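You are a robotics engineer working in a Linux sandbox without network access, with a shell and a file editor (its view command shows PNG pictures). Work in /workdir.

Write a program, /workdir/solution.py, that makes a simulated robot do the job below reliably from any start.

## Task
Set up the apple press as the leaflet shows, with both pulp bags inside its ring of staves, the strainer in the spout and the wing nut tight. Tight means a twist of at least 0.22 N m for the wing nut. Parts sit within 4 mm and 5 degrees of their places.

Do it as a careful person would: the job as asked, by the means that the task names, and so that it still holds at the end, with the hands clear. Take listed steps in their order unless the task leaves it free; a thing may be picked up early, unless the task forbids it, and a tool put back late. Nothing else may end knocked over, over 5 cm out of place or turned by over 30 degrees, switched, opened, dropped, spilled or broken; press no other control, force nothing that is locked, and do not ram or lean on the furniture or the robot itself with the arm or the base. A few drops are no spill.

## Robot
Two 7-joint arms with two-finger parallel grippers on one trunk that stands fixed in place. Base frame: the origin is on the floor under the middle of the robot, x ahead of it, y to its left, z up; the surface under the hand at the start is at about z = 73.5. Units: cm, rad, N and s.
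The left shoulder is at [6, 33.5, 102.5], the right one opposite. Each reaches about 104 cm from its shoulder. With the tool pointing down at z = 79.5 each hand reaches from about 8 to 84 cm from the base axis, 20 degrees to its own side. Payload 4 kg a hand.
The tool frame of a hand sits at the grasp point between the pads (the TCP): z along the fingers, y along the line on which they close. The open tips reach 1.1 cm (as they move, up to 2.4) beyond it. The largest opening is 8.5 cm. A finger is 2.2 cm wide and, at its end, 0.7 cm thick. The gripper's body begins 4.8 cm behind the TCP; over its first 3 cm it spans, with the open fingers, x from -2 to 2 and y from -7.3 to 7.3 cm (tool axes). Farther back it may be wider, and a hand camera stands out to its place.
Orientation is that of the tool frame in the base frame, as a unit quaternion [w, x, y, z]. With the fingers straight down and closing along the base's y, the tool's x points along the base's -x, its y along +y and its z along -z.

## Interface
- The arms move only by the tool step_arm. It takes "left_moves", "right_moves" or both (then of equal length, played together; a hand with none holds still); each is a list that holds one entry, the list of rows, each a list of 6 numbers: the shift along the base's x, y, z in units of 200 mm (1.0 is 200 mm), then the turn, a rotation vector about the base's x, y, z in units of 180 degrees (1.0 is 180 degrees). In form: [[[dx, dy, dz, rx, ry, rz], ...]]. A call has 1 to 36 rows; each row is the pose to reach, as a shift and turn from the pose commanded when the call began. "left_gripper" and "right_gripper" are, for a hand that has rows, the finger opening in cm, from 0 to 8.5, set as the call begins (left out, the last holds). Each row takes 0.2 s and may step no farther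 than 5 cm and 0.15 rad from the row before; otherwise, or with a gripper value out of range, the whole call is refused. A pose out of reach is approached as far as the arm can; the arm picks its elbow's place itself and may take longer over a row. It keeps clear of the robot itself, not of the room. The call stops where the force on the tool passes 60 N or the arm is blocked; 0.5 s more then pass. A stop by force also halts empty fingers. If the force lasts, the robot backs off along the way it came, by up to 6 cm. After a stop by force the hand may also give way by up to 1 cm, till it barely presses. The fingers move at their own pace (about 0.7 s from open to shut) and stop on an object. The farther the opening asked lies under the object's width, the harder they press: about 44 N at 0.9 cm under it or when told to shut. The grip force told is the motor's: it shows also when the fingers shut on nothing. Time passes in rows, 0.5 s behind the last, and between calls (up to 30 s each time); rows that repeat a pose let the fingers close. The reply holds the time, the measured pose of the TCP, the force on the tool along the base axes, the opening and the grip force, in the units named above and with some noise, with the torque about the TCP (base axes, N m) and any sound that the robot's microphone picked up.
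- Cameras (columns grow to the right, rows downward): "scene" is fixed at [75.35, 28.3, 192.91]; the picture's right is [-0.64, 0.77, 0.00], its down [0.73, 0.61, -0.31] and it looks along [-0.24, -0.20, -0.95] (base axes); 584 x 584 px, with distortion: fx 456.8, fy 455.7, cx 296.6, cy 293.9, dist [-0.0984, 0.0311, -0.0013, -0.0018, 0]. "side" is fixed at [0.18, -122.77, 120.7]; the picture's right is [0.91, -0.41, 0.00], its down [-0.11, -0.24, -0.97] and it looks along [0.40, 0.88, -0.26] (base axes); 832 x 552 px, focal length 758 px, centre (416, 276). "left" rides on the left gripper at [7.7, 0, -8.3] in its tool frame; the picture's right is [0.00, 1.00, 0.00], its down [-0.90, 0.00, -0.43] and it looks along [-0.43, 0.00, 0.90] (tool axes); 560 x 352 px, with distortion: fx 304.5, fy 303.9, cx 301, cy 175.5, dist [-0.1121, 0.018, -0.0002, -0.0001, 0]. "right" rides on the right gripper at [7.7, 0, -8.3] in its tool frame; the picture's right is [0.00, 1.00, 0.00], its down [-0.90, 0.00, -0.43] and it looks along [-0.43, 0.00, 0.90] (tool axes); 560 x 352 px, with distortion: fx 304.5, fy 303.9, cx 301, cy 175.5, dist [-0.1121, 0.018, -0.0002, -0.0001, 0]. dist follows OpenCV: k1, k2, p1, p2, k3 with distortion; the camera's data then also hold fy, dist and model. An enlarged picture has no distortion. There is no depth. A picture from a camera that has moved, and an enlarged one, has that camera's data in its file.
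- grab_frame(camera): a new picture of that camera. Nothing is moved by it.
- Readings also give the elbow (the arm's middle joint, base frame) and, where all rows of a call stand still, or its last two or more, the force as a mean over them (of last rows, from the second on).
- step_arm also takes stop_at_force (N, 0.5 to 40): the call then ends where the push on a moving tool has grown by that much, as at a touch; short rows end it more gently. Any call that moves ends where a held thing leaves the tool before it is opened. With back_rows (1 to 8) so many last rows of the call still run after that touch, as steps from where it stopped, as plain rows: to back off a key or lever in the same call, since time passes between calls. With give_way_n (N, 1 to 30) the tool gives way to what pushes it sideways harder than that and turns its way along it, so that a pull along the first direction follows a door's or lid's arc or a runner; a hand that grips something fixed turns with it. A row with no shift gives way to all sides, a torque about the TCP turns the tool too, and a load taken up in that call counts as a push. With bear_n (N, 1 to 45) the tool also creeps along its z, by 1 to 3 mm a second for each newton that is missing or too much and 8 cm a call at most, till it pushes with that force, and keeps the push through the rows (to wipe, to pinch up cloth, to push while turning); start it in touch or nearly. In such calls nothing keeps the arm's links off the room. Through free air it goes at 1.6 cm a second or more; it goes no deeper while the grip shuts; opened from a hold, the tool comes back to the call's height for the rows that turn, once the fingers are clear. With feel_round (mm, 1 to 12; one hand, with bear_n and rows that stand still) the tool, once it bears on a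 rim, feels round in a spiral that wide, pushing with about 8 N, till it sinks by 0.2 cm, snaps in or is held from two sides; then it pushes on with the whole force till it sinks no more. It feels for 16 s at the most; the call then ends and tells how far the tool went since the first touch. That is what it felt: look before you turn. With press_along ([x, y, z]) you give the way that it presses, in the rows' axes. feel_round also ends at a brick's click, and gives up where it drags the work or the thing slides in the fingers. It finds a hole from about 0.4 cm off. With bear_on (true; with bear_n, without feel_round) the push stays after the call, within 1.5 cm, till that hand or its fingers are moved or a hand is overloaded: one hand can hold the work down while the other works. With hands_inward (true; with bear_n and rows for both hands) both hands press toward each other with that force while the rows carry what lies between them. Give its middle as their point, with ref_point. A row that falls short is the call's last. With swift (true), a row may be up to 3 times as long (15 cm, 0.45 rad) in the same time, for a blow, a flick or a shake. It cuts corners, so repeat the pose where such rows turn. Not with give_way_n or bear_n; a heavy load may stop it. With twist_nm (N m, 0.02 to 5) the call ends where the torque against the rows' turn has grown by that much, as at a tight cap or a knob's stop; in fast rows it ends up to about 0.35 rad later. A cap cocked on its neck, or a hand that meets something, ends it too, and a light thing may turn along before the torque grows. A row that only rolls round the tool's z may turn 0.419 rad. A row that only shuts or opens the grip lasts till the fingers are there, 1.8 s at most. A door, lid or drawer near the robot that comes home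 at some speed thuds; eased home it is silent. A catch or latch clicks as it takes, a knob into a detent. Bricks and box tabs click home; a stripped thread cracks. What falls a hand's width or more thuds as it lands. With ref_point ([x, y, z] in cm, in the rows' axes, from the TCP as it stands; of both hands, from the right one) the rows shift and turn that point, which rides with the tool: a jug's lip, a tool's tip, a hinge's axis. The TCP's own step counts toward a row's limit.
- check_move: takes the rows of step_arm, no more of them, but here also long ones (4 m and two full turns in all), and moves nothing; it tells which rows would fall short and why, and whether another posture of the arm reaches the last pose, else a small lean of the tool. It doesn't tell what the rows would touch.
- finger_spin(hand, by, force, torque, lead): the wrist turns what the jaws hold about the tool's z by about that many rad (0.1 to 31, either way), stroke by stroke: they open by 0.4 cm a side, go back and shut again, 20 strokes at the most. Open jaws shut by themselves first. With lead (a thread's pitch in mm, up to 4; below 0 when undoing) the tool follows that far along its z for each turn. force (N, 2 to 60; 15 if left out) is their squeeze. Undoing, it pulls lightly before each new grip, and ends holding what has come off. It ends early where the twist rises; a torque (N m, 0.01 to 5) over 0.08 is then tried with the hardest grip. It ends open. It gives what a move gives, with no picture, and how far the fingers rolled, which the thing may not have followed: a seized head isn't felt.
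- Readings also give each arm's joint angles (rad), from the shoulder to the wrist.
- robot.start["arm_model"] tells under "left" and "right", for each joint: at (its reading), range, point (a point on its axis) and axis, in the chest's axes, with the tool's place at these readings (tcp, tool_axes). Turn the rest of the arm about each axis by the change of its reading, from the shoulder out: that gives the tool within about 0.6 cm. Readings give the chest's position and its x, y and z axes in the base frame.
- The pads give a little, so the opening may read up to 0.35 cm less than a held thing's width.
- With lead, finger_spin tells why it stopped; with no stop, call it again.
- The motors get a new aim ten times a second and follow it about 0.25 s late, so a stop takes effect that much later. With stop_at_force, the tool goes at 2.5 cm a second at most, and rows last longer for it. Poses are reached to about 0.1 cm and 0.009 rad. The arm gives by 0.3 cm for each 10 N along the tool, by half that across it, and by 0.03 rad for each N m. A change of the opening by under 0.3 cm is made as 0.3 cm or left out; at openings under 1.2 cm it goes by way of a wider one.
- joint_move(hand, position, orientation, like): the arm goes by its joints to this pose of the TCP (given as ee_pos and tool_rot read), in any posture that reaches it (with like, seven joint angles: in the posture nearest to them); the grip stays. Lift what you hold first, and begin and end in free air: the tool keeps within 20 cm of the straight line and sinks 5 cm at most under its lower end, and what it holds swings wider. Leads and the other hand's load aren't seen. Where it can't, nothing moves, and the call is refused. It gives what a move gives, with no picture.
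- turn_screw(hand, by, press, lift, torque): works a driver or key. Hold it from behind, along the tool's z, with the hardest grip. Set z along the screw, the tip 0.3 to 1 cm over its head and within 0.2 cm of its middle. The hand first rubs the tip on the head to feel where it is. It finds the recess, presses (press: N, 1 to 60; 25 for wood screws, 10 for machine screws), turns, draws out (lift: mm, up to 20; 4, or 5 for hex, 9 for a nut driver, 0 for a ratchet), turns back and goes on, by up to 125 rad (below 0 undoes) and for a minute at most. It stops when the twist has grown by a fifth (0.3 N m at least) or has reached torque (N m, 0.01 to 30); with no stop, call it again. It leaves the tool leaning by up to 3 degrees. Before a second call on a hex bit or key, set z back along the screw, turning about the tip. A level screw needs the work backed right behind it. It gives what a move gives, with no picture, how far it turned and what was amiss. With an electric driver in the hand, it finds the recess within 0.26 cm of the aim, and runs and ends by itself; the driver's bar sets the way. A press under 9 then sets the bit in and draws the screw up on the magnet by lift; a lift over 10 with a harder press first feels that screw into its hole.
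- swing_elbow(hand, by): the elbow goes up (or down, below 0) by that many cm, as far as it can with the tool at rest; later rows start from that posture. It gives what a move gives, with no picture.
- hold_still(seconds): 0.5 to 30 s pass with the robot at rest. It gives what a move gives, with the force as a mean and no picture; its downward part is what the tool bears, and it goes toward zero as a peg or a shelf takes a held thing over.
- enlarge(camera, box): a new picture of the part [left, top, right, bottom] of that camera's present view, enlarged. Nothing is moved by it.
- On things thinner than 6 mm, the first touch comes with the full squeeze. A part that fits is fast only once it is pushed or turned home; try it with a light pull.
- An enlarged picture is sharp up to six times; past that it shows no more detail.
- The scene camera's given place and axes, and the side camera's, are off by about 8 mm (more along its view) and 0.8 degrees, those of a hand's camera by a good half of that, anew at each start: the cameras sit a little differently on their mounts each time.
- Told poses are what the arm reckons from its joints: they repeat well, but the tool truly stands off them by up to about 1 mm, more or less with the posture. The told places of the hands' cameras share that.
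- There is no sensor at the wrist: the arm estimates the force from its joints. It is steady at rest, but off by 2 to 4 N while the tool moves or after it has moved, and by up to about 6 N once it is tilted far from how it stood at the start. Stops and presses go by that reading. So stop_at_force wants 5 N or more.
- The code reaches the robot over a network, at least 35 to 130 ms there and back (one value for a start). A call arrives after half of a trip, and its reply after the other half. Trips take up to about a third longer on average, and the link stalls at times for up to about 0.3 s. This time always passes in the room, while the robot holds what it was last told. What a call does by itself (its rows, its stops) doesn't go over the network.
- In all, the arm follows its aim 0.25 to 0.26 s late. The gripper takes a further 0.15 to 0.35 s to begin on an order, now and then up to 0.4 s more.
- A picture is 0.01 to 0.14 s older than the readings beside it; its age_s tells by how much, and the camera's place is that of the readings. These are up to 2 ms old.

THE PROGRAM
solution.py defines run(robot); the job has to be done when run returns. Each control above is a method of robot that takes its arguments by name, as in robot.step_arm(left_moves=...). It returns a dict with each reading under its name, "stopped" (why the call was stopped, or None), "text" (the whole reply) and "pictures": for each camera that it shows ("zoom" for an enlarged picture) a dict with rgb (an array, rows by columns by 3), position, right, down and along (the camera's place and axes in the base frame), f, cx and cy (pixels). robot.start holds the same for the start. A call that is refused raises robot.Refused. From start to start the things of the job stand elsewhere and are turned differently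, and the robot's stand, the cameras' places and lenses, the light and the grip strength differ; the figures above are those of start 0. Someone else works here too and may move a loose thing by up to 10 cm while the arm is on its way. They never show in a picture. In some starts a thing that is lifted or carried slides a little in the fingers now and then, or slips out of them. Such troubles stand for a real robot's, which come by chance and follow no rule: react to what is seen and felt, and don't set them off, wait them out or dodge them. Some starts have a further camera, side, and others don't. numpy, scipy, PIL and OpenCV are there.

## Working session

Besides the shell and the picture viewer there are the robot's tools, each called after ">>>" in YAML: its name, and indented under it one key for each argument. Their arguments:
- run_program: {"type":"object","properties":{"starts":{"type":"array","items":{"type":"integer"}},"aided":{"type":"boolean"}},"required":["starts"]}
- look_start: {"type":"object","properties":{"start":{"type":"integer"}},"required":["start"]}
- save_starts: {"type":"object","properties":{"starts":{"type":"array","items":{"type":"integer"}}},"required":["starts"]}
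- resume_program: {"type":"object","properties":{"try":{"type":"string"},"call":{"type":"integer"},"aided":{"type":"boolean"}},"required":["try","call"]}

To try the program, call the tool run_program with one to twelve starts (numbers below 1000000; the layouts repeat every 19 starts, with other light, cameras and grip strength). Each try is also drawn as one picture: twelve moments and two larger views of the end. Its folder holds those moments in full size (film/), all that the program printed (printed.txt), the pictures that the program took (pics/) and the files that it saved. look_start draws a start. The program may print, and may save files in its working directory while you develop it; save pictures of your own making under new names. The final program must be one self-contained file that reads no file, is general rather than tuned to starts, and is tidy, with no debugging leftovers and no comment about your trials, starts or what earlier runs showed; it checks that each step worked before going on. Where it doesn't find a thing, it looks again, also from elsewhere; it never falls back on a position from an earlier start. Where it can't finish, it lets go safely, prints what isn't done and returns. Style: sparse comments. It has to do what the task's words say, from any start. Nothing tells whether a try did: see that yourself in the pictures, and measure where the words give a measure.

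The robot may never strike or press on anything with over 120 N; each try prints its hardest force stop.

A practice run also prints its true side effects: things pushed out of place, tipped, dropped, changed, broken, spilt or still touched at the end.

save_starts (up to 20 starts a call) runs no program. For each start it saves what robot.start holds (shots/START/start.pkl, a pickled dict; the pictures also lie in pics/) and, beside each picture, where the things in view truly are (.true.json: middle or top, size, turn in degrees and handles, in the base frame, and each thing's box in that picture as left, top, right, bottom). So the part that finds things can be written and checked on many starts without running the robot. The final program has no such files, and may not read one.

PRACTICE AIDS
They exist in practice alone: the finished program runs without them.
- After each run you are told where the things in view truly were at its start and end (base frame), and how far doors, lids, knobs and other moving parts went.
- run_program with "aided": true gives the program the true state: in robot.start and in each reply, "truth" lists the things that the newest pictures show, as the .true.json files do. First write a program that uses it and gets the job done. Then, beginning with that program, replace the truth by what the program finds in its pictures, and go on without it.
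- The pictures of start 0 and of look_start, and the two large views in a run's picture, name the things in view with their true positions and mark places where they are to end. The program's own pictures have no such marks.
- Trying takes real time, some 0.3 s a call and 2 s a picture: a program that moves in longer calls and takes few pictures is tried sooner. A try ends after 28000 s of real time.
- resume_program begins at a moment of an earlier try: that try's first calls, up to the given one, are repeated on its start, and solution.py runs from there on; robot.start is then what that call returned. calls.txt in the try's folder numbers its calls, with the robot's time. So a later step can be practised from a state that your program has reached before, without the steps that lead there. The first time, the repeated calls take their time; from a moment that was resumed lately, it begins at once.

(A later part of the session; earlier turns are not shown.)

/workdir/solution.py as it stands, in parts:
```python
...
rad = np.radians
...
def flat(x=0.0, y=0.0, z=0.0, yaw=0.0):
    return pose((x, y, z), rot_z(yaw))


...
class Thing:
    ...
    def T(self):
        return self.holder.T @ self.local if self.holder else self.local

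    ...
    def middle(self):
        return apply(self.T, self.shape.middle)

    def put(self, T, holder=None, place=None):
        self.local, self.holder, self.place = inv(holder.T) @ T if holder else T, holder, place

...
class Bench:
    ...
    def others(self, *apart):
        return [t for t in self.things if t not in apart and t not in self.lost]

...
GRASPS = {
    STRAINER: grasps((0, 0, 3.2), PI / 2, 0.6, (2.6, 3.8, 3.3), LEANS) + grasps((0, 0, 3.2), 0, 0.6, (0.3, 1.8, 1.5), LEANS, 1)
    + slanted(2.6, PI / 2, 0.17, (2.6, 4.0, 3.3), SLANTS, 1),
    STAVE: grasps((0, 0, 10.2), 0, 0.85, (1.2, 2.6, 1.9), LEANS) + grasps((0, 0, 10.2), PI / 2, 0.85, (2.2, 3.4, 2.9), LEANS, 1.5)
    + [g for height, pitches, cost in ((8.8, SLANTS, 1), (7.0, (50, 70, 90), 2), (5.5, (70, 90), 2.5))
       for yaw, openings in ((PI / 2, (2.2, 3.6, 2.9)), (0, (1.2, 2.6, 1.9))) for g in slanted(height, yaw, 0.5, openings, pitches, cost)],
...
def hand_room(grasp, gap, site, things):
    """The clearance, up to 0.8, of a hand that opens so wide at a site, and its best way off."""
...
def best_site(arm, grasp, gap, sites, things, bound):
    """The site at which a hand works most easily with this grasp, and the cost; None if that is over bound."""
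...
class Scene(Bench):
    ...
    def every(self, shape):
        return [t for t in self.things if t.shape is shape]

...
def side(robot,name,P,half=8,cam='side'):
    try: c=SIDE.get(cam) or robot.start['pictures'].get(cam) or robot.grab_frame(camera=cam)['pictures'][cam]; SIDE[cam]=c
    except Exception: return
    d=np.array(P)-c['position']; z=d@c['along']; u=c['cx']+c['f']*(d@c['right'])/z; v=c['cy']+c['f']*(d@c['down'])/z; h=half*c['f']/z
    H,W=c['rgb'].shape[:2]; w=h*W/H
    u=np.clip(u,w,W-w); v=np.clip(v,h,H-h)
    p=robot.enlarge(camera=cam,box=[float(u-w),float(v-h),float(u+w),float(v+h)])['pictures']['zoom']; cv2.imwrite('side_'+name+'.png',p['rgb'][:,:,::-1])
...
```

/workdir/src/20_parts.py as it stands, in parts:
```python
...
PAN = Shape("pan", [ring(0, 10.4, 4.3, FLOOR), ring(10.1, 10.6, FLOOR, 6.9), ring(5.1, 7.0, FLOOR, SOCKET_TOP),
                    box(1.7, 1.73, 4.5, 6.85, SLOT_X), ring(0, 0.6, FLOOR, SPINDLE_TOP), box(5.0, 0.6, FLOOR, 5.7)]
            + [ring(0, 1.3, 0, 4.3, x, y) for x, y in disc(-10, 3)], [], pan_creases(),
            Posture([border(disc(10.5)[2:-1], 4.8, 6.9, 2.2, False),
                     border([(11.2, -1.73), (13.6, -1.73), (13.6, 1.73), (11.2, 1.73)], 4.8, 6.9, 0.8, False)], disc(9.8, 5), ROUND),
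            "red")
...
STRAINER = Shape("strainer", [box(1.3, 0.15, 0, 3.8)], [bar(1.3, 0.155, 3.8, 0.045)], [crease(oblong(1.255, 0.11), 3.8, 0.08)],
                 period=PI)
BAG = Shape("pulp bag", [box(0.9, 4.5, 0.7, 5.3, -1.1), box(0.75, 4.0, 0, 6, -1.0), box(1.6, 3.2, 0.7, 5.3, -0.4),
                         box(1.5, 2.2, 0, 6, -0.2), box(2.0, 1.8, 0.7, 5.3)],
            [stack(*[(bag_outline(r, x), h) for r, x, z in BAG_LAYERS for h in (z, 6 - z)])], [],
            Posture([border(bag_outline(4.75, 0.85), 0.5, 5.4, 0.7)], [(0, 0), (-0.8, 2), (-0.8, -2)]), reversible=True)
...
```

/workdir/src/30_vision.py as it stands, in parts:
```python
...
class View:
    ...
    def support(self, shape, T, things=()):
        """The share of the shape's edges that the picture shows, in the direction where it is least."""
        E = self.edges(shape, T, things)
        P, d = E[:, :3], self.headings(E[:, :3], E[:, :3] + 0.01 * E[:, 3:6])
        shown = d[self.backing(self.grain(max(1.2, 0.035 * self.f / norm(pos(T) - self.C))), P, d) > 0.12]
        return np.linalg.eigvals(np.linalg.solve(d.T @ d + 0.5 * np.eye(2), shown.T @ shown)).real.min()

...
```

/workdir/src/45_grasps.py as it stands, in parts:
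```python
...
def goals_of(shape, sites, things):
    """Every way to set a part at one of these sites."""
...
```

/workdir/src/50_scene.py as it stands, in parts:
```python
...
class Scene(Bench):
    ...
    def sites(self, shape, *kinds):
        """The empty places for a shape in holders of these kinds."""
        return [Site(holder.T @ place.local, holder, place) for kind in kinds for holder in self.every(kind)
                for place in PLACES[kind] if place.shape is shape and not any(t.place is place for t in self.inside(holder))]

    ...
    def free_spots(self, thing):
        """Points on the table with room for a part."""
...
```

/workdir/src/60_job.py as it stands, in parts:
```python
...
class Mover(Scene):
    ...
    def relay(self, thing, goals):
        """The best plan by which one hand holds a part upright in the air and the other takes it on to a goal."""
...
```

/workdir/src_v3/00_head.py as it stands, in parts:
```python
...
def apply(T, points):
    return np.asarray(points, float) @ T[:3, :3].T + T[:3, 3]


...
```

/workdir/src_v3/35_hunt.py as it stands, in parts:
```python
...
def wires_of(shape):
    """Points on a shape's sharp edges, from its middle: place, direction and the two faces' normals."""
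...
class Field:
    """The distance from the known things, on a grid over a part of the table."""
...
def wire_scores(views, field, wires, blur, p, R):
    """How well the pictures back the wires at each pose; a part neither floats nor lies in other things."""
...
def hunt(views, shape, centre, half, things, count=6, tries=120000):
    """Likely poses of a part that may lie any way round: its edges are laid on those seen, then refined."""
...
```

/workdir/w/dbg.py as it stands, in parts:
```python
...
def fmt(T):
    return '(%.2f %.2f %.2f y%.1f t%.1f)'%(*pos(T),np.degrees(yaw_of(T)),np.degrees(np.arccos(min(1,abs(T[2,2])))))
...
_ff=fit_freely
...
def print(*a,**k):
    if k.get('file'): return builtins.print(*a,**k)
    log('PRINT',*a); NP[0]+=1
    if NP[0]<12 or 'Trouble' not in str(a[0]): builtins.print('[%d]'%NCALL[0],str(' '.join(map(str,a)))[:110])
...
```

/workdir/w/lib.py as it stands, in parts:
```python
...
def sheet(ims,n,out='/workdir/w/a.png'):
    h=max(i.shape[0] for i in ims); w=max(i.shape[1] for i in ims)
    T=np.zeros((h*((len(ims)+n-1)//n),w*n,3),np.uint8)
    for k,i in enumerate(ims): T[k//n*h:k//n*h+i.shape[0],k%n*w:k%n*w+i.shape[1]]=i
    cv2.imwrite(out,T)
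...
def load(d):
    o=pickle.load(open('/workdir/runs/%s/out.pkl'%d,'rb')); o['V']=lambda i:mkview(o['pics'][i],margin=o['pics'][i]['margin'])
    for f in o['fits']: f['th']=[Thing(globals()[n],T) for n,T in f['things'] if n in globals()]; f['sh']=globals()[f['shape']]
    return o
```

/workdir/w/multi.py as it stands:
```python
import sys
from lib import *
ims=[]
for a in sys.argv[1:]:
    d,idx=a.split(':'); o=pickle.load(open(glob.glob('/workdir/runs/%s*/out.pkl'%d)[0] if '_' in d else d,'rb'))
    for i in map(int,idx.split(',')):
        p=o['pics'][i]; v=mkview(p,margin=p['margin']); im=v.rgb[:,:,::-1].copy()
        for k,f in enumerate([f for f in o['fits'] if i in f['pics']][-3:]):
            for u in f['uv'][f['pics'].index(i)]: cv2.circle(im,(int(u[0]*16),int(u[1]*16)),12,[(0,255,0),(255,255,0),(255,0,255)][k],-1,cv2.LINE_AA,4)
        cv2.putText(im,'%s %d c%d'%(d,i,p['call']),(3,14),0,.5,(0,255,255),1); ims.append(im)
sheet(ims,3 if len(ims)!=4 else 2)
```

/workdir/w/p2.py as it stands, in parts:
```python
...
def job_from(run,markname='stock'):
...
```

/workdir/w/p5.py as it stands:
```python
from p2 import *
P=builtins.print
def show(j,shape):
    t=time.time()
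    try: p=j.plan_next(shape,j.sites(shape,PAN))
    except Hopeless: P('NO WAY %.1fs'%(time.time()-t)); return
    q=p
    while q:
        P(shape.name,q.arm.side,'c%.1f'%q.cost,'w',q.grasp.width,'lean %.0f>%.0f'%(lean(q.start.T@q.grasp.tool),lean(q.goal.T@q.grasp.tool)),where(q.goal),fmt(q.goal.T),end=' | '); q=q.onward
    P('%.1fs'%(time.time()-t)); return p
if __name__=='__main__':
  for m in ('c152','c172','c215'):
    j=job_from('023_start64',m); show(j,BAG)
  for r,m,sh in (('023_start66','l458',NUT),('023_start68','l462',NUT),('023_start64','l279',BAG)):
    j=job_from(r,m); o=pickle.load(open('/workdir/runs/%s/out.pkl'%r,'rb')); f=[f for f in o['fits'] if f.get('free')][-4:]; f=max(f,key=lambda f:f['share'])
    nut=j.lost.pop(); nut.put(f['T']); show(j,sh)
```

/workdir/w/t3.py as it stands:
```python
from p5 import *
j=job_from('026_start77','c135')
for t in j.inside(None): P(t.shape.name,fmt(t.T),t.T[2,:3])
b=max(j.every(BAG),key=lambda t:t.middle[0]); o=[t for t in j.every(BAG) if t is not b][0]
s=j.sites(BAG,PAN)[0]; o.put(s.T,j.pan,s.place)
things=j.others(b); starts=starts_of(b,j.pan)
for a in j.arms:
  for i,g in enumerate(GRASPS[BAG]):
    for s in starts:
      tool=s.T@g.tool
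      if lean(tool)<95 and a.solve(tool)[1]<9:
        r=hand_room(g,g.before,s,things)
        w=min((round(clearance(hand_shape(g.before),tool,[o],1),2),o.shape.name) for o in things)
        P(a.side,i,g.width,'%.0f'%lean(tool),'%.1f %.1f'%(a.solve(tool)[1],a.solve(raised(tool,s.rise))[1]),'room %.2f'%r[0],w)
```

View /workdir/w/a.png

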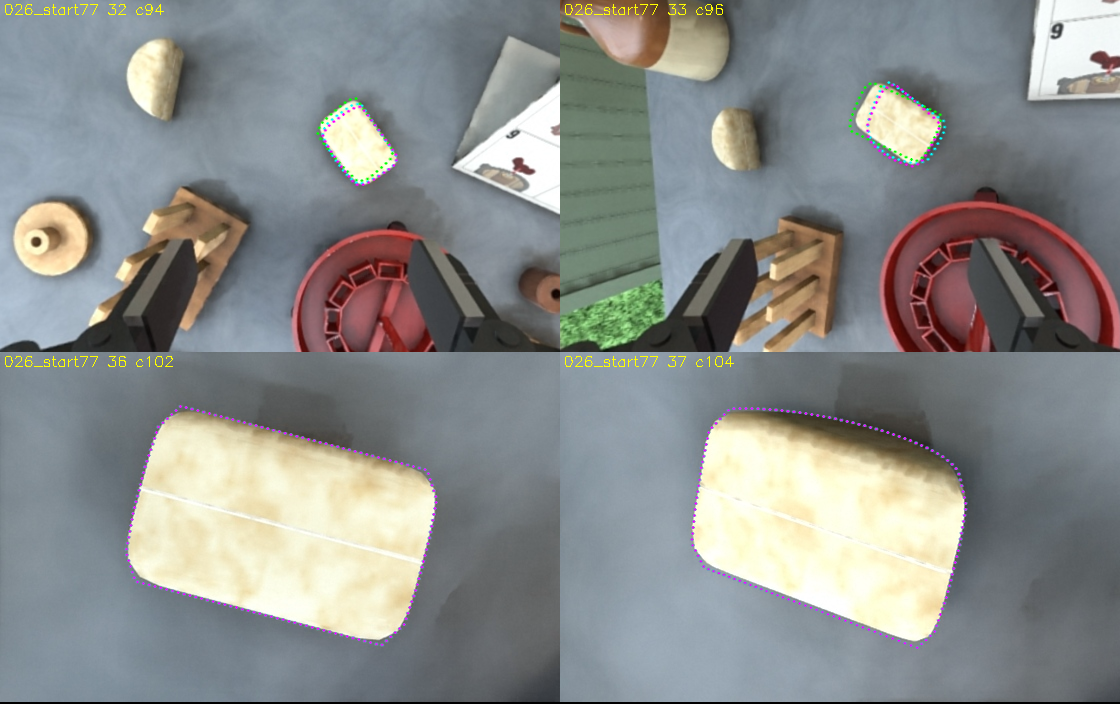

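```bash
cd /workdir/w; cat >> t3.py <<'E'
P('---'); goals=goals_of(BAG,j.sites(BAG,PAN),things)
P([ (fmt(g.T),g.rise) for g in goals])
P(j.free_spots(b))
P(j.relay(b,goals))
E
python t3.py | grep -v "room -" | cut -c1-300
```

```text
pan (56.84 8.31 73.50 y-179.5 t0.0) [0. 0. 1.]
leaflet (76.01 -16.45 73.50 y-4.0 t0.0) [0. 0. 1.]
rack (54.14 33.59 73.50 y170.2 t0.0) [0. 0. 1.]
rack (52.00 -11.75 73.50 y-4.9 t0.0) [0. 0. 1.]
plate (50.07 51.43 73.50 y0.0 t0.0) [0. 0. 1.]
tray (37.56 31.69 73.50 y102.0 t0.0) [0. 0. 1.]
wing nut (35.27 -19.54 74.90 y136.8 t90.0) [ 0. -1.  0.]
pulp bag (73.02 19.57 75.50 y54.9 t90.0) [-1.  0.  0.]
pulp bag (52.35 19.94 75.50 y150.6 t90.0) [-1.  0.  0.]
hoop (55.53 -32.26 73.50 y94.2 t0.0) [0. 0. 1.]
block (66.32 -11.58 73.50 y0.0 t0.0) [0. 0. 1.]
left 66 6.0 0 1.2 2.2 room 0.80 (1, 'block')
left 66 6.0 0 0.2 0.4 room 0.80 (1, 'block')
left 67 6.0 23 0.0 0.0 room 0.80 (1, 'block')
left 89 6.0 23 0.0 0.0 room 0.80 (1, 'block')
left 90 6.0 0 1.2 2.2 room 0.80 (1, 'block')
left 90 6.0 0 0.2 0.4 room 0.80 (1, 'block')
left 91 6.0 23 0.0 0.0 room 0.48 (np.float64(0.48), 'pan')
left 97 6.0 23 0.0 0.0 room 0.48 (np.float64(0.48), 'pan')
left 98 6.0 0 0.2 0.4 room 0.80 (1, 'block')
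left 98 6.0 0 1.2 2.2 room 0.80 (1, 'block')
left 99 6.0 23 0.0 0.0 room 0.80 (1, 'block')
left 121 6.0 23 0.0 0.0 room 0.80 (1, 'block')
left 122 6.0 0 0.2 0.4 room 0.80 (1, 'block')
left 122 6.0 0 1.2 2.2 room 0.80 (1, 'block')
left 130 6.0 0 0.5 0.8 room 0.80 (1, 'block')
left 130 6.0 0 0.5 0.8 room 0.80 (1, 'block')
left 131 6.0 23 0.0 0.0 room 0.80 (1, 'block')
left 153 6.0 23 0.0 0.0 room 0.80 (1, 'block')
left 154 6.0 0 0.5 0.8 room 0.80 (1, 'block')
left 154 6.0 0 0.5 0.8 room 0.80 (1, 'block')
---
[('(56.81 11.16 78.50 y90.5 t0.0)', 16), ('(56.81 11.16 84.50 y90.5 t0.0)', 16)]
[array([74. , 26. , 73.5]), array([72. , 42. , 73.5]), array([38. ,  0. , 73.5]), array([40. , 18. , 73.5])]
Plan(cost=np.float64(8.143377823246658), arm=<lib.Arm object at 0x7f0aa12e86e0>, thing=<lib.Thing object at 0x7f0aa7bb1fd0>, grasp=Grasp(tool=array([[-0.38,  0.  ,  0.92, -1.21],
       [-0.92,  0.  , -0.38,  2.58],
       [-0.  , -1.  , -0.  ,  3.  ],
       [ 0.  ,  0.  ,  0.  ,  1.  ]]), width=6.0, before=7.4, after=6.8, cost=1), start=Site(T=array([[ 0.  , -0.57, -0.82, 77.94],
       [ 0.  , -0.82,  0.57, 16.14],
       [-1.  , -0.  , -0.  , 75.5 ],
       [ 0.  ,  0.  ,  0.  ,  1.  ]]), holder=None, place=Place(shape=None, local=None, depth=1.4, push=7, landmark=None, slack=(0,)), cost=0, slack=0, rise=5.0, pull=array([0., 0., 0.]), way=array([-0.,  0.,  1.])), goal=Site(T=array([[-0.5 , -0.87,  0.  , 41.  ],
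       [-0.87,  0.5 ,  0.  , 16.  ],
       [ 0.  ,  0.  , -1.  , 94.5 ],
       [ 0.  ,  0.  ,  0.  ,  1.  ]]), holder=None, place=Place(shape=None, local=None, depth=0, push=13, landmark=None, slack=(0,)), cost=np.float64(1.5333333333333332), slack=0, rise=5.0, pull=array([0., 0., 0.]), way=array([ 0.13,  0.99, -0.  ])), onward=Plan(cost=np.float64(2.399382198053214), a
       [-0.94,  0.  , -0.34,  2.78],
       [ 0.34,  0.  , -0.94,  6.32],
       [ 0.  ,  0.  ,  0.  ,  1.  ]]), width=3.9, before=5.6, after=4.25, cost=0.4), start=Site(T=array([[-0.5 ,  0.87,  0.  , 41.  ],
       [-0.87, -0.5 ,  0.  , 16.  ],
       [ 0.  ,  0.  ,  1.  , 88.5 ],
       [ 0.  ,  0.  ,  0.  ,  1.  ]]), holder=None, place=Place(shape=None, local=None, depth=0, push=13, landmark=None, slack=(0,)), cost=0, slack=0, rise=5.0, pull=array([0., 0., 0.]), way=array([0., 0., 1.])), goal=Site(T=array([[-0.01, -1.  ,  0.  , 56.81],
       [ 1.  , -0.01,  0.  , 11.16],
       [ 0.  ,  0.  ,  1.  , 78.5 ],
       [ 0.  ,  0.  ,  0.  ,  1.  ]]), holder=<lib.Thing object at 0x7f0aa12e8980>, place=Place(shape=<lib.Shape object at 0x7f0aa1554af0>, local=array([[ 0.  ,  1.  ,  0.  ,  0.  ],
       [-1.  ,  0.  ,  0.  , -2.85],
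       [ 0.  ,  0.  ,  1.  ,  5.  ],
       [ 0.  ,  0.  ,  0.  ,  1.  ]]), depth=2.2, push=13, landmark=<lib.Shape object at 0x7f0aa7b93a10>, slack=(0,)), cost=0, slack=0, rise=16, pull=array([0., 0., 0.]), way=array([0., 0., 1.])), onward=None))
```

```bash
cd /workdir/w; sed -n '/^\[147\] PLAN/,/^\[169\]/p' ../runs/026_start77/log.txt | grep -vE "join|step" | cut -c1-200; sed -i 's/s=j.sites(BAG,PAN)\[0\]/s=j.sites(BAG,PAN)[1]/; s/^P(j.relay(b,goals))/show(j,BAG)/' t3.py; python t3.py | tail -4 | cut -c1-400
```

```text
[147] PLAN pulp bag right cost 1.9 w 3.9 g 29 air (38.22 16.00 94.82 y180.0 t20.0) pull [0. 0.] -> pan (54.08 5.44 84.82 y-179.5 t20.0) slack 0
[152] fit pulp bag pics [51] (41.11 16.03 88.46 y-90.4 t0.5) moved [ 0.02 -0.01  0.  ] [-0.    0.    1.84] sup 0.93
[163] fit pulp bag pics [52] (56.63 5.38 94.43 y-90.1 t1.8) moved [-0.21 -0.01 -0.02] [-0.    1.72 -0.33] sup 0.62
[163] fit pulp bag pics [52] (56.62 5.38 94.44 y-90.2 t1.9) moved [-0.22 -0.02 -0.01] [-0.    1.84 -0.41] sup 0.58
[163] fit pulp bag pics [52] (56.84 5.46 94.40 y-88.1 t1.3) moved [ 0.    0.06 -0.05] [-0.03  1.22  1.64] sup 0.51
[163] fit pulp bag pics [52] (56.63 5.37 94.43 y-90.5 t2.0) moved [-0.21 -0.03 -0.02] [ 0.    1.94 -0.72] sup 0.60
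[163] HOLD pulp bag pic 52 [0.72 0.58 0.51 0.6 ] (dz0.05 x-0.06 p1.7 y-0.3) 
[163] fit pan pics [52] (56.80 8.37 73.50 y-179.6 t0.0) moved [-0.04  0.06  0.  ] [ 0.    0.   -0.09] sup 0.87
[165] LOWERED pulp bag short 0.14 offset [-0.04  0.06  0.  ]
[168] fit pulp bag pics [53] (56.90 5.41 78.50 y-89.0 t0.0) moved [ 0.04 -0.05  0.  ] [0.  0.  0.5] sup 0.90
[168] fit pan pics [53] (56.77 8.36 73.50 y-179.7 t0.0) moved [-0.07  0.04  0.  ] [ 0.    0.   -0.16] sup 0.92
[168] PRINT HOPELESS there is no way to bring the pulp bag to its place
---
[('(56.86 5.46 78.50 y-89.5 t0.0)', 16), ('(56.86 5.46 84.50 y-89.5 t0.0)', 16)]
[array([74. , 26. , 73.5]), array([72. , 42. , 73.5]), array([38. ,  0. , 73.5]), array([40. , 18. , 73.5])]
pulp bag left c8.2 w 6.0 lean 0>90 air (41.00 16.00 88.50 y-90.0 t0.0) | pulp bag right c2.4 w 3.9 lean 20>20 pan (56.86 5.46 78.50 y-89.5 t0.0) | 5.5s
```

```bash
cd /workdir/w; cat > t3.py <<'E'
from p5 import *
j=job_from('026_start77','c135')
b=max(j.every(BAG),key=lambda t:t.middle[0]); o=[t for t in j.every(BAG) if t is not b][0]
s=[s for s in j.sites(BAG,PAN) if s.T[1,3]<8][0]; o.put(flat(56.90,5.41,78.5,rad(-89)),j.pan,s.place)
show(j,BAG)
things=j.others(b); goals=goals_of(BAG,j.sites(BAG,PAN),things)
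for a in j.arms:
  for i,g in enumerate(GRASPS[BAG][:62]):
    c,s=best_site(a,g,g.after,goals,things,99)
    if s: P(a.side[0],i,'%.1f %.2f'%(c,hand_room(g,g.after,s,things)[0]),end=' | ')
E
python t3.py; cat ../src/*.py > /tmp/cur.py; diff <(head -c $(wc -c < /tmp/cur.py) ../runs/026_start77/solution.py) /tmp/cur.py | grep -c '^>' ; diff <(head -1761 ../runs/026_start77/solution.py) /tmp/cur.py | cut -c1-150 | tail -30
```

```text
pulp bag left c7.9 w 6.0 lean 23>90 air (41.00 16.00 94.50 y-120.0 t0.0) | pulp bag right c2.1 w 3.9 lean 20>20 pan (56.81 11.16 78.50 y90.5 t0.0) | 5.5s
l 4 1.7 0.16 | l 5 1.2 0.31 | l 6 1.4 0.31 | l 7 1.6 0.31 | l 8 2.2 0.08 | l 9 1.3 0.28 | l 10 1.7 0.23 | l 11 2.1 0.21 | l 16 1.7 0.16 | l 17 1.2 0.31 | l 18 1.4 0.31 | l 19 1.6 0.31 | l 20 2.2 0.08 | l 21 1.3 0.28 | l 22 1.7 0.23 | l 23 2.1 0.21 | l 28 2.6 0.16 | l 32 3.0 0.08 | l 40 2.6 0.16 | l 44 3.1 0.08 | r 4 1.7 0.16 | r 5 1.2 0.31 | r 6 1.3 0.31 | r 7 1.5 0.31 | r 8 2.2 0.08 | r 9 1.3 0.28 | r 10 1.7 0.23 | r 11 2.0 0.21 | r 16 1.7 0.16 | r 17 1.2 0.31 | r 18 1.3 0.31 | r 19 1.5 0.31 | r 20 2.2 0.08 | r 21 1.3 0.28 | r 22 1.7 0.23 | r 23 2.0 0.21 | 15
>              Posture([border(oblong(5.0, 2.2), 0, 1.55, 0.8)], [(0, 1.2), (0, -1.2)], HALF_TURN), period=PI)
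> JUG = Shape("jug", [ring(0, 7.5, 0, 28)], [], [], Posture([border(disc(5.6), 0, 12, 1.2)], disc(3, 5), ROUND), period=0)
523c525
<                 Posture(leaflet_border(), [(1, y) for y in (-20, -7, 7, 20)]), "paper")
---
>                 Posture(leaflet_border(), [(1, y) for y in (-20, -7, 7, 20)], FACING), "paper")
535c537
<              Posture([border(disc(7.15), 0, 1.9, 2.0), border(disc(5.9)[::-1], 1.9, 0.3, 2.0)], period=0), "dark", PI)
---
>              Posture([border(disc(7.15), 0, 1.9, 2.0), border(disc(5.9)[::-1], 1.9, 0.3, 2.0)], (), ROUND), "dark", PI)
537c539
<               [crease(disc(0.655), 3.4, 0.12, -1)], Posture([border(disc(4.9), 0, 1.3, 1.0)], disc(3, 5), 0), period=0)
---
>               [crease(disc(0.655), 3.4, 0.12, -1)], Posture([border(disc(4.9), 0, 1.3, 1.0)], disc(3, 5), ROUND), period=0)
539c541
<               Posture([border(disc(2.4), 0.1, 3.5, 0.6)], disc(1.6, 5), 0), period=0, reversible=True)
---
>               Posture([border(disc(2.4), 0.1, 3.5, 0.6)], disc(1.6, 5), ROUND), period=0, reversible=True)
795c797
<     for yaw in np.arange(0, 0.1 if shape is PAN else posture.period or 0.1, rad(10)):
---
>     for yaw in posture.yaws:
814c816
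<             tries = yaw + turn * np.arange(-2, 3) if posture.period else np.zeros(1)
---
>             tries = yaw + turn * np.arange(-2, 3) if len(posture.yaws) > 1 else np.zeros(1)
1262c1264
<         rows, views = [(41, 15), (52, 4), (66, 0)], []
---
>         rows, views = [(41, 15), (52, 4), (66, -9)], []
```

```bash
cd /workdir/w; python - <<'E'
import pickle
for s in range(19):
    d=pickle.load(open('/workdir/shots/%d/start.pkl'%s,'rb')); print(s,d['chest position'],d['chest axes'][0], d['arm_model']['left']['point'][1])
E
head -30 ../runs/026_start77/printed.txt; sed -n '/^\[168\] fit pan/,$p' ../runs/026_start77/log.txt | cut -c1-200
```

```text
0 [0.01, -0.0, 102.49] [1.0, 0.0004, 0.0] [6.0, 33.54, 0.0]
1 [-0.01, -0.02, 102.48] [1.0, 0.0004, 0.0] [6.11, 33.53, 0.0]
2 [0.01, -0.01, 102.47] [1.0, 0.0004, 0.0] [6.3, 33.45, 0.0]
3 [0.01, -0.01, 102.48] [1.0, 0.0004, 0.0] [6.02, 33.54, 0.0]
4 [-0.01, -0.01, 102.48] [1.0, 0.0004, 0.0] [5.77, 33.48, 0.0]
5 [-0.01, -0.02, 102.47] [1.0, 0.0004, 0.0] [5.88, 33.52, 0.0]
6 [0.01, -0.0, 102.47] [1.0, 0.0004, 0.0] [6.3, 33.45, 0.0]
7 [-0.01, -0.01, 102.49] [1.0, 0.0004, 0.0] [6.22, 33.49, 0.0]
8 [0.0, -0.01, 102.48] [1.0, 0.0004, 0.0] [6.06, 33.53, 0.0]
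9 [-0.01, 0.01, 102.45] [1.0, 0.0, 0.0] [6.09, 33.53, 0.0]
10 [0.01, 0.01, 102.48] [1.0, 0.0004, 0.0] [6.1, 33.53, 0.0]
11 [-0.01, 0.01, 102.48] [1.0, 0.0, 0.0] [5.87, 33.52, 0.0]
12 [-0.0, 0.0, 102.48] [1.0, 0.0004, 0.0] [6.23, 33.49, 0.0]
13 [0.0, 0.01, 102.49] [1.0, 0.0004, 0.0] [5.92, 33.53, 0.0]
14 [0.02, 0.02, 102.49] [1.0, 0.0004, 0.0] [6.07, 33.53, 0.0]
15 [-0.0, -0.01, 102.49] [1.0, 0.0004, 0.0] [6.39, 32.63, 0.0]
16 [0.0, 0.0, 102.48] [1.0, 0.0004, 0.0] [5.63, 33.39, 0.0]
17 [0.0, 0.01, 102.46] [1.0, 0.0004, 0.0] [6.0, 33.54, 0.0]
18 [-0.0, -0.0, 102.49] [1.0, 0.0004, 0.0] [6.26, 33.47, 0.0]
[168] HOPELESS there is no way to bring the pulp bag to its place
[171] drops pulp  pulp  seated 3 tight False
[168] fit pan pics [53] (56.77 8.36 73.50 y-179.7 t0.0) moved [-0.07  0.04  0.  ] [ 0.    0.   -0.16] sup 0.92
[168] PRINT HOPELESS there is no way to bring the pulp bag to its place
[169]   step r 9  t439 [54.08  5.5  99.93] g 4.28 F [ 0.   2.1 -1.4] M [-0.42 -0.08 -0.4 ] q [ 0.6  0.6 -0.5  1.3  0.6  1.1  2. ]  
[170]   join r   t443 [ 53.31 -34.62 104.97] g 4.28 F [0.2 2.  0.7] M [-0.38  0.11 -0.09] q [-0.7  0.5 -1.1  1.5  0.5  1.3  1.1]  
[171]   join r   t447 [ 29.99 -54.03 110.04] g 4.28 F [-1.3  1.2 -0.1] M [-0.17 -0.05 -0.06] q [-1.9  0.4 -1.7  1.6  0.4  1.5  0.3]  
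[171] PRINT drops pulp  pulp  seated 3 tight False
[172] cpu 59.120704153
```

```bash
cd /workdir/runs; for f in $(grep -l "slipped out" 0*/log.txt); do awk -v f=${f%/log.txt} '/PLAN/{plan=$0} /step |join /{prev2=prev; prev=$0} /slipped out/{split(plan,a,"\\("); match(prev,/t[0-9]+ \[[^]]*\]/); p=substr(prev,RSTART,RLENGTH); match(prev2,/t[0-9]+ \[[^]]*\]/); q=substr(prev2,RSTART,RLENGTH); split(prev,b," "); print f, $5,$6, "from", substr(a[2],1,17), "|", q, "->", b[2], p}' $f; done
```

```text
018_start0 slipped out from 56.61 32.94 85.85 | t326 [56.67 32.84 85.85] -> step t328 [56.64 32.85 90.18]
018_start0 slipped out from 58.40 -41.36 76.3 | t753 [ 58.32 -41.45  81.33] -> step t755 [ 58.26 -41.42  89.11]
018_start21 slipped out from 49.33 21.05 85.87 | t547 [49.19 21.09 85.92] -> step t548 [49.19 21.05 90.46]
018_start24 slipped out from 29.02 30.62 78.87 | t190 [29.16 30.57 83.93] -> step t192 [29.07 30.53 92.86]
018_start25 slipped out from 61.73 -41.84 76.3 | t750 [ 61.66 -41.81  76.34] -> step t752 [ 61.68 -41.84  80.92]
018_start28 bag slipped from 42.49 32.99 79.88 | t269 [ 42.51  32.94 105.92] -> join t271 [ 44.1   32.05 106.25]
018_start28 of the from 42.49 32.99 79.88 | t384 [ 29.97  54.06 110.  ] -> join t389 [ 79.55 -29.81  99.59]
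018_start28 slipped out from 42.49 32.99 79.88 | t384 [ 29.97  54.06 110.  ] -> join t389 [ 79.55 -29.81  99.59]
021_start25 pulp bag from 33.53 42.77 79.82 | t277 [33.58 42.8  79.85] -> step t279 [33.54 42.78 84.84]
021_start25 pulp bag from 61.70 38.35 76.26 | t1948 [61.77 38.31 81.32] -> step t1950 [61.78 38.22 95.47]
022_start50 pulp bag from 43.96 49.93 79.82 | t300 [43.97 49.94 84.85] -> step t302 [44.01 49.94 90.57]
022_start50 pulp bag from 51.39 40.85 76.02 | t602 [51.59 40.84 76.04] -> step t604 [51.59 40.79 81.01]
022_start50 pulp bag from 42.48 10.74 76.20 | t806 [42.36 10.74 96.19] -> step t814 [49.74 30.26 96.92]
023_start64 pulp bag from 61.04 50.60 79.82 | t288 [ 61.09  50.68 102.36] -> join t292 [ 65.76   0.26 103.29]
023_start65 block slipped from 33.32 1.63 77.13  | t952 [33.34  1.58 77.1 ] -> step t954 [33.35  1.55 82.18]
023_start65 wing nut from 32.51 -20.13 75.4 | t1106 [ 32.74 -20.19  80.41] -> step t1108 [ 32.75 -20.18  90.41]
023_start67 pulp bag from 36.63 44.95 79.82 | t280 [36.61 44.95 84.8 ] -> step t282 [36.67 44.91 97.14]
023_start68 wing nut from 51.25 -15.80 75.4 | t1008 [ 51.17 -15.86  80.42] -> step t1010 [ 51.16 -15.89  85.02]
023_start68 wing nut from 45.94 -16.29 76.1 | t1087 [ 46.02 -16.13  88.69] -> join t1091 [55.11 -6.06 94.55]
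023_start68 wing nut from 44.92 -4.27 76.19 | t1162 [44.91 -4.26 81.18] -> step t1164 [44.88 -4.23 87.29]
026_start78 strainer slipped from 41.07 28.26 78.88 | t183 [41.1  28.17 91.41] -> join t188 [42.81 17.5  90.03]
026_start79 block slipped from 42.07 -30.37 77.1 | t1099 [ 42.07 -30.39  82.11] -> step t1102 [ 42.11 -30.4   92.11]
```

```bash
cd /workdir/w; sed -n '/^\[72\] LOCATE/,/^\[130\] LOCATED/p' ../runs/026_start78/log.txt | grep -E "free" | cut -c1-100 | head -30; python multi.py 026_start78:28,29,30,31
```

```text
[81] free strainer [29, 30, 31, 32] 0.19 [43.16 25.25 75.8 ] tilt 56
[81] free strainer [29, 30, 31, 32] 0.21 [45.09  0.55 79.94] tilt 58
[81] free strainer [29, 30, 31, 32] 0.26 [43.39 25.15 77.35] tilt 37
[81] free strainer [29, 30, 31, 32] 0.13 [43.39 25.8  76.48] tilt 43
[81] free strainer [29, 30, 31, 32] 0.22 [43.38 27.66 75.68] tilt 59
[81] free strainer [29, 30, 31, 32] 0.08 [54.34 13.88 74.8 ] tilt 90
[89] free strainer [33, 34, 35, 36] 0.40 [41.1  28.26 75.4 ] tilt 0
[89] free strainer [33, 34, 35, 36] 0.04 [45.11 27.33 73.65] tilt 90
[89] free strainer [33, 34, 35, 36] 0.36 [42.02 28.81 75.03] tilt 91
[89] free strainer [33, 34, 35, 36] 0.24 [40.06 28.92 75.02] tilt 91
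[97] free strainer [37, 38, 39, 40] 0.07 [43.33 24.93 75.4 ] tilt 0
[97] free strainer [37, 38, 39, 40] 0.04 [45.09 26.01 73.65] tilt 90
[97] free strainer [37, 38, 39, 40] 0.03 [45.12 27.25 73.65] tilt 90
[97] free strainer [37, 38, 39, 40] 0.04 [45.04 24.22 73.65] tilt 90
[105] free strainer [41, 42, 43, 44] 0.14 [43.07 25.15 75.69] tilt 41
[105] free strainer [41, 42, 43, 44] 0.17 [43.19 25.17 76.91] tilt 49
[105] free strainer [41, 42, 43, 44] 0.14 [43.24 25.28 75.86] tilt 42
[105] free strainer [41, 42, 43, 44] 0.28 [45.66 -0.88 80.14] tilt 59
[105] free strainer [41, 42, 43, 44] 0.13 [43.17 25.85 75.67] tilt 59
[105] free strainer [41, 42, 43, 44] 0.10 [53.3  14.24 75.4 ] tilt 0
[113] free strainer [45, 46, 47, 48] 0.47 [41.19 28.28 75.4 ] tilt 0
[113] free strainer [45, 46, 47, 48] 0.61 [40.27 28.9  75.04] tilt 92
[113] free strainer [45, 46, 47, 48] 0.48 [41.4  28.83 76.38] tilt 88
[113] free strainer [45, 46, 47, 48] 0.54 [42.02 28.81 75.04] tilt 91
[121] free strainer [49, 50, 51, 52] 0.24 [42.72  6.28 80.1 ] tilt 13
[121] free strainer [49, 50, 51, 52] 0.03 [42.73  5.62 73.65] tilt 90
[121] free strainer [49, 50, 51, 52] 0.22 [42.44  2.69 79.97] tilt 80
[121] free strainer [49, 50, 51, 52] 0.03 [42.58  9.05 75.4 ] tilt 0
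[130] free strainer [53, 54, 55, 56] 0.20 [45.76 -0.95 79.71] tilt 51
[130] free strainer [53, 54, 55, 56] 0.03 [47.6  -0.25 73.65] tilt 90
```

View /workdir/w/a.png

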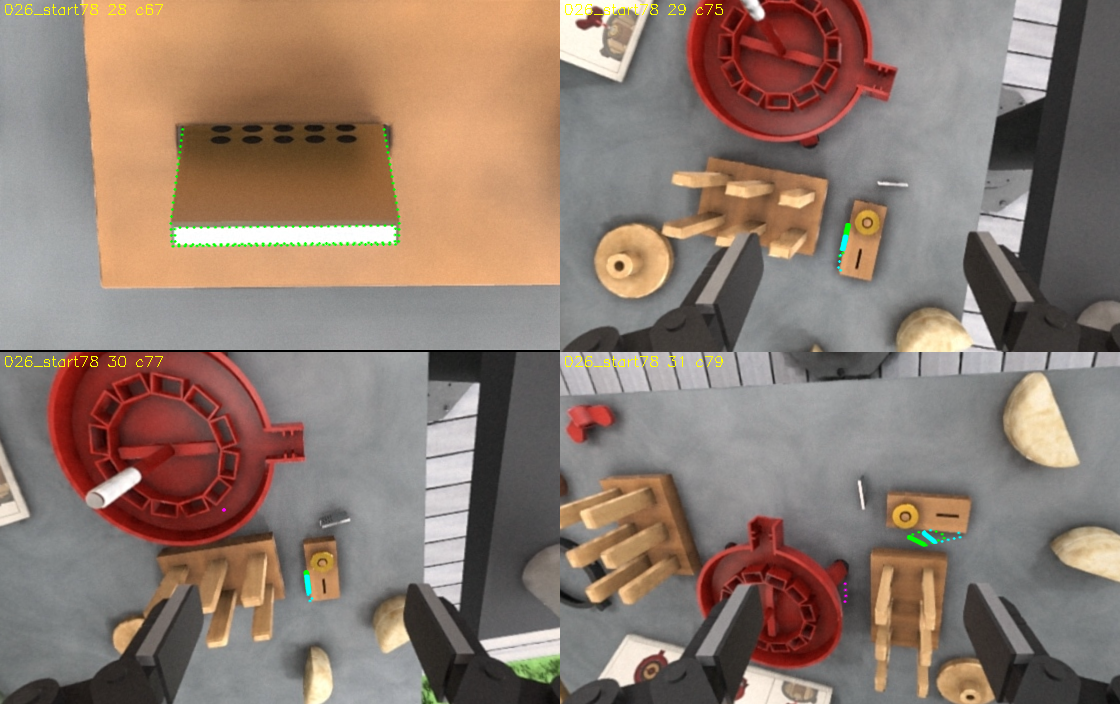

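```bash
cd /workdir/w; cat > t4.py <<'E'
from p2 import *
P=builtins.print
j=job_from('026_start78','l72'); o=load('026_start78'); t=j.lost[0]; others=j.others(t)
for ids in ([29,30,31,32],[41,42,43,44]):
  V=[o['V'](i) for i in ids]; c=np.array([38.4,17.8,74.8])
  H=hunt(V,STRAINER,c,4,others,3)
  field=Field(t.middle,22,others); W=wires_of(STRAINER)
  for T in H:
    s,T=_ff(V,STRAINER,T,others); P('%.2f'%s,apply(T,STRAINER.middle),[round(v.support(STRAINER,T,others),2) for v in V],[wire_scores(V,field,W,b,apply(T,STRAINER.middle)[None],T[None,:3,:3]) for b in (2.5,1.2)])
  for T in hunt(V,STRAINER,t.middle,22,others,12): P(apply(T,STRAINER.middle),[wire_scores(V,field,W,b,apply(T,STRAINER.middle)[None],T[None,:3,:3]) for b in (2.5,1.2)])
E
python t4.py
```

```text
Traceback (most recent call last):
  File "/workdir/w/t4.py", line 9, in <module>
    s,T=_ff(V,STRAINER,T,others); P('%.2f'%s,apply(T,STRAINER.middle),[round(v.support(STRAINER,T,others),2) for v in V],[wire_scores(V,field,W,b,apply(T,STRAINER.middle)[None],T[None,:3,:3]) for b in (2.5,1.2)])
        ^^^
NameError: name '_ff' is not defined
```

```bash
cd /workdir/w; sed -i 's/_ff(/fit_freely(/' t4.py; python t4.py
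```

```text
0.23 [37.87 17.7  75.4 ] [np.float64(0.31), np.float64(0.0), np.float64(0.13), np.float64(0.15)] [array([0.91]), array([1.])]
0.23 [37.87 17.7  75.4 ] [np.float64(0.31), np.float64(0.0), np.float64(0.13), np.float64(0.15)] [array([0.91]), array([1.])]
0.68 [41.25 22.96 75.39] [np.float64(0.55), np.float64(0.82), np.float64(0.67), np.float64(0.18)] [array([0.23]), array([0.27])]
[43.37 25.19 75.63] [array([1.16]), array([1.28])]
[43.43 24.97 76.21] [array([1.13]), array([1.26])]
[45.    1.01 80.74] [array([1.14]), array([1.24])]
[45.    0.7  81.42] [array([1.08]), array([1.17])]
[43.49 27.56 75.42] [array([1.05]), array([1.18])]
[46.16 -0.95 80.67] [array([1.07]), array([1.18])]
[54.59 13.9  75.83] [array([1.]), array([1.12])]
[38.11 17.55 75.5 ] [array([1.06]), array([1.15])]
[45.03  1.33 80.38] [array([1.07]), array([1.18])]
[46.02 -0.43 75.72] [array([1.1]), array([1.15])]
[45.52 -0.11 75.6 ] [array([1.1]), array([1.16])]
[38.01 17.54 75.73] [array([1.06]), array([1.16])]
0.19 [37.74 17.66 75.4 ] [np.float64(0.01), np.float64(0.09), np.float64(0.12), np.float64(0.29)] [array([0.76]), array([0.87])]
0.19 [37.74 17.66 75.4 ] [np.float64(0.01), np.float64(0.09), np.float64(0.12), np.float64(0.29)] [array([0.76]), array([0.87])]
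0.50 [40.6  22.96 76.59] [np.float64(0.38), np.float64(0.54), np.float64(0.26), np.float64(0.57)] [array([0.49]), array([0.54])]
[43.25 25.21 75.91] [array([1.09]), array([1.21])]
[43.28 25.43 76.34] [array([1.07]), array([1.2])]
[43.26 25.15 75.73] [array([1.07]), array([1.18])]
[23.88 30.   73.74] [array([0.79]), array([1.02])]
[43.53 26.95 75.51] [array([1.03]), array([1.14])]
[43.37 25.59 75.57] [array([1.02]), array([1.14])]
[24.33 30.33 73.91] [array([0.9]), array([1.05])]
[49.75 13.75 80.98] [array([0.97]), array([1.1])]
[49.41 13.61 81.12] [array([0.99]), array([1.1])]
[49.61 13.72 81.26] [array([0.97]), array([1.09])]
[45.46  0.03 80.76] [array([0.98]), array([1.07])]
[45.61 -0.5  80.75] [array([0.98]), array([1.08])]
```

```bash
cd /workdir/runs; for f in 02[1-6]*/log.txt; do awk -v f=${f%/log.txt} '/ free /{split($1,a,/[][]/); if(a[2]!=c){best=0;c=a[2]}; match($0,/\] [0-9.-]+ \[/); s=substr($0,RSTART+2,RLENGTH-4)+0; if(s>best)best=s} /LOCATED/{match($0,/t[0-9.]+\)/); printf "%s %s%s %.2f %s %s; ", substr(f,2,2) substr(f,10), $3,($3=="pulp"||$3=="wing"?"":""), best, substr($0,RSTART,RLENGTH-3), $NF} /TRUTH.*err/{printf "e%s; ",$NF}' $f; done | fold -w 220
```

```text
2120 pulp 0.98 t0 table; 2125 pulp 1.02 t90 table; 2125 pulp 1.02 t90 table; 2125 pulp 1.02 t90 table; 2125 pulp 1.02 t90 table; 2125 pulp 1.02 t90 table; 2125 pulp 1.01 t90 table; 2125 pulp 1.02 t90 table; 2125 pulp 1.0
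2 t90 table; 2125 pulp 1.02 t90 table; 2125 pulp 1.01 t90 table; 2125 pulp 1.02 t90 table; 2125 pulp 1.02 t90 table; 2125 pulp 1.01 t90 table; 2125 pulp 1.02 t90 table; 2125 pulp 1.00 t90 table; 2125 pulp 1.02 t90 table;
 2125 pulp 1.02 t90 table; 2125 pulp 1.02 t90 table; 2125 pulp 1.01 t90 table; 2125 pulp 1.01 t90 table; 2125 pulp 1.02 t90 table; 2125 pulp 1.02 t90 table; 2125 pulp 1.02 t90 table; 2125 pulp 1.01 t90 table; 2250 pulp 1
.00 t0 table; e0.03; 2250 pulp 1.01 t90 table; e0.03; 2250 pulp 0.99 t0 table; e0.14; 2250 pulp 1.02 t90 table; e0.04; 2250 pulp 1.02 t90 table; e0.04; 2250 pulp 1.02 t90 table; e0.04; 2250 pulp 1.01 t90 table; e0.11; 22
51 strainer 0.45 t87 table; e29.47; 2251 pulp 0.99 t0 table; e0.08; 2251 pulp 1.00 t0 table; e0.14; 2251 stave 0.84 t0 rack; e0.09; 2251 stave 0.93 t90 table; e0.07; 2251 stave 0.62 t90 table; e15.41; 2251 stave 0.88 t0 
rack; e0.11; 2251 stave 0.81 t31 table; e0.18; 2251 stave 0.85 t0 table; e0.07; 2251 pan 0.85 t0 table; e0.13; 2251 pan 0.85 t0 table; e0.11; 2251 pan 0.85 t0 table; e0.13; 2252 strainer 0.47 t16 table; e0.62; 2252 pulp 
0.99 t0 table; e0.07; 2252 stave 0.99 t90 table; e0.15; 2252 stave 0.94 t0 rack; e0.12; 2252 stave 0.86 t0 rack; e0.16; 2252 stave 0.90 t89 table; e0.15; 2253 strainer 0.97 t90 table; e0.10; 2253 pulp 0.99 t90 table; e0.
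11; 2253 pulp 0.99 t90 table; e0.12; 2253 pulp 0.99 t90 table; e0.05; 2253 pulp 1.00 t90 table; e0.11; 2253 pulp 1.00 t90 table; e0.08; 2253 pulp 1.00 t90 table; e0.06; 2254 pulp 0.79 t4 table; e0.51; 2254 pulp 0.99 t88 
table; e0.15; 2255 strainer 0.76 t0 tray; e0.07; 2255 pulp 0.98 t0 table; e0.14; 2255 pulp 0.97 t0 table; e0.10; 2255 stave 0.97 t90 table; e0.11; 2255 pan 0.97 t0 table; e0.19; 2255 pan 0.97 t0 table; e0.11; 2255 pan 0.
97 t0 table; e0.15; 2255 stave 0.79 t0 table; e0.11; 2256 strainer 0.86 t88 table; e12.93; 2256 pulp 1.00 t0 table; e0.05; 2256 pulp 0.98 t90 table; e0.08; 2256 pulp 1.01 t90 table; e0.09; 2256 pulp 1.02 t90 table; e0.02
; 2256 pulp 1.02 t90 table; e0.07; 2256 pulp 1.02 t90 table; e0.06; 2257 pulp 1.00 t0 table; e0.10; 2257 pulp 0.98 t0 table; e0.09; 2257 pulp 1.00 t0 table; e0.09; 2257 stave 1.00 t90 table; e0.02; 2257 stave 1.00 t90 ta
ble; e0.06; 2257 stave 1.01 t90 table; e0.07; 2257 stave 1.00 t90 table; e0.16; 2257 pan 1.00 t0 table; e0.18; 2257 pan 1.00 t0 table; e0.18; 2257 pan 1.00 t0 table; e0.18; 2257 pan 1.00 t0 table; e0.19; 2258 strainer 0.
86 t89 table; e0.10; 2258 strainer 0.89 t89 table; e0.08; 2258 strainer 0.84 t89 table; e0.09; 2258 strainer 0.82 t89 table; e0.12; 2258 strainer 0.85 t89 table; e0.10; 2258 strainer 0.87 t89 table; e0.10; 2258 strainer 
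0.85 t89 table; e0.10; 2258 pulp 1.00 t0 table; e0.15; 2258 pulp 0.99 t90 table; e0.05; 2258 pulp 1.02 t90 table; e0.15; 2258 pulp 1.02 t90 table; e0.09; 2258 pulp 1.01 t90 table; e0.08; 2258 pulp 1.02 t90 table; e0.08; 
2258 pulp 1.01 t90 table; e0.00; e67.72; 2259 pulp 0.97 t0 table; e0.07; 2259 pulp 1.01 t0 table; e0.13; 2259 stave 0.99 t90 table; e0.07; 2259 stave 0.78 t0 rack; e0.06; 2364 pulp 0.98 t0 table; 2364 pulp 0.95 t88 table
; 2364 pulp 1.02 t90 table; 2364 pulp 1.02 t90 table; 2364 pulp 0.97 t87 table; 2365 block 1.02 t0 table; 2365 wing 0.94 t89 table; 2365 pan 0.94 t0 table; 2365 pan 0.94 t0 table; 2365 pan 0.94 t0 table; 2365 pan 0.94 t0
 table; 2365 pan 0.94 t0 table; 2365 pan 0.94 t0 table; 2365 pan 0.94 t0 table; 2365 pan 0.94 t0 table; 2365 pan 0.94 t0 table; 2366 pan 0.00 t0 table; 2366 wing 0.94 t89 table; 2367 pulp 1.01 t0 table; 2368 wing 0.98 t0
 table; 2368 wing 0.99 t0 table; 2368 wing 0.97 t89 table; 2369 block 1.02 t0 table; 2670 pulp 0.97 t0 table; e0.12; 2670 hoop 0.83 t0 table; 2670 pan 0.83 t0 table; e0.10; 2670 pan 0.83 t0 table; e0.10; 2670 hoop 0.82 t
0 table; 2670 pan 0.82 t0 table; e0.07; 2671 pulp 0.97 t61 table; e0.10; 2671 stave 0.24 t0 table; e0.62; 2671 stave 0.62 t90 table; e19.62; 2671 hoop 0.96 t0 table; 2671 block 1.01 t0 table; 2671 wing 0.95 t89 table; 26
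72 hoop 0.96 t0 table; 2672 plate 1.00 t0 table; 2672 block 1.02 t0 table; 2672 wing 0.92 t31 table; 2673 pulp 1.01 t90 table; e0.06; 2673 pulp 1.01 t90 table; e0.10; 2674 pulp 1.02 t90 table; e0.03; 2674 hoop 0.91 t0 ta
ble; 2674 plate 1.01 t0 table; 2674 plate 1.02 t0 table; 2674 block 1.02 t0 table; 2674 wing 0.94 t16 table; 2675 pulp 0.99 t0 table; e0.16; 2675 hoop 0.92 t0 table; 2675 plate 1.01 t0 table; 2675 block 1.00 t0 table; 26
75 wing 0.97 t53 table; 2676 pulp 1.01 t0 table; e0.02; 2676 pulp 1.00 t0 table; e0.09; 2676 pulp 1.01 t0 table; e0.05; 2676 hoop 0.98 t0 table; 2676 plate 1.01 t0 table; 2676 block 1.02 t0 table; 2676 wing 1.00 t0 table
; 2677 pulp 1.01 t90 table; e0.06; 2677 pulp 1.02 t90 table; e0.03; 2678 strainer 0.69 t83 table; e21.14; 2678 pulp 1.01 t90 table; e0.05; 2678 pulp 1.02 t90 table; e0.06; 2679 hoop 0.94 t0 table; 2679 plate 1.01 t0 tabl
e; 2679 block 1.02 t0 table; 2679 block 0.99 t0 table; 
```

```bash
cd /workdir/w; for s in 72 74; do grep -E "free wing" ../runs/026_start$s/log.txt | tail -1; grep "MARK l" ../runs/026_start$s/log.txt | tail -1; done; grep -E "DROP wing|MARK l" ../runs/026_start79/log.txt | tail -2; grep "free wing" ../runs/026_start79/log.txt | sort -k8 -n | awk '{print $1,$5,$9,$10,$11,$12,$13}' | sort -k3 -n -r | head -5; python - <<'E'
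import pickle
for s in (72,74):
    o=pickle.load(open('/workdir/runs/026_start%d/out.pkl'%s,'rb')); print(len(o['pics']))
E
```

```text
[1077] free wing nut [194, 195, 196, 197] 0.16 [60.24 12.61 91.7 ] tilt 86
[1057] MARK l1057
[597] free wing nut [153, 154, 155, 156] 0.81 [41.66 29.72 76.14] tilt 167
[549] MARK l549
[511] DROP wing nut swing (41.93 -1.74 92.00 y-89.7 t67.4)
[511] MARK l511
[599] [162, 0.32 [58.67 27.68 74.89] tilt
[527] [126, 0.31 [ 26.75 -21.82 74.89]
[599] [162, 0.30 [57.5 27.42 74.89] tilt
[583] [154, 0.30 [58.36 27.14 77.4 ]
[591] [158, 0.29 [53.99 8.14 90. ]
198
157
```

```bash
cd /workdir/w; cat > t5.py <<'E'
from lib import *
ims=[]
for r,ids in (('026_start72',(194,195,196)),('026_start74',(153,154,155)),('026_start79',(122,123,124))):
    o=load(r)
    for i in ids: ims.append(o['V'](i).rgb[:,:,::-1])
sheet(ims,3)
E
python t5.py
```

```text
(no output)
```

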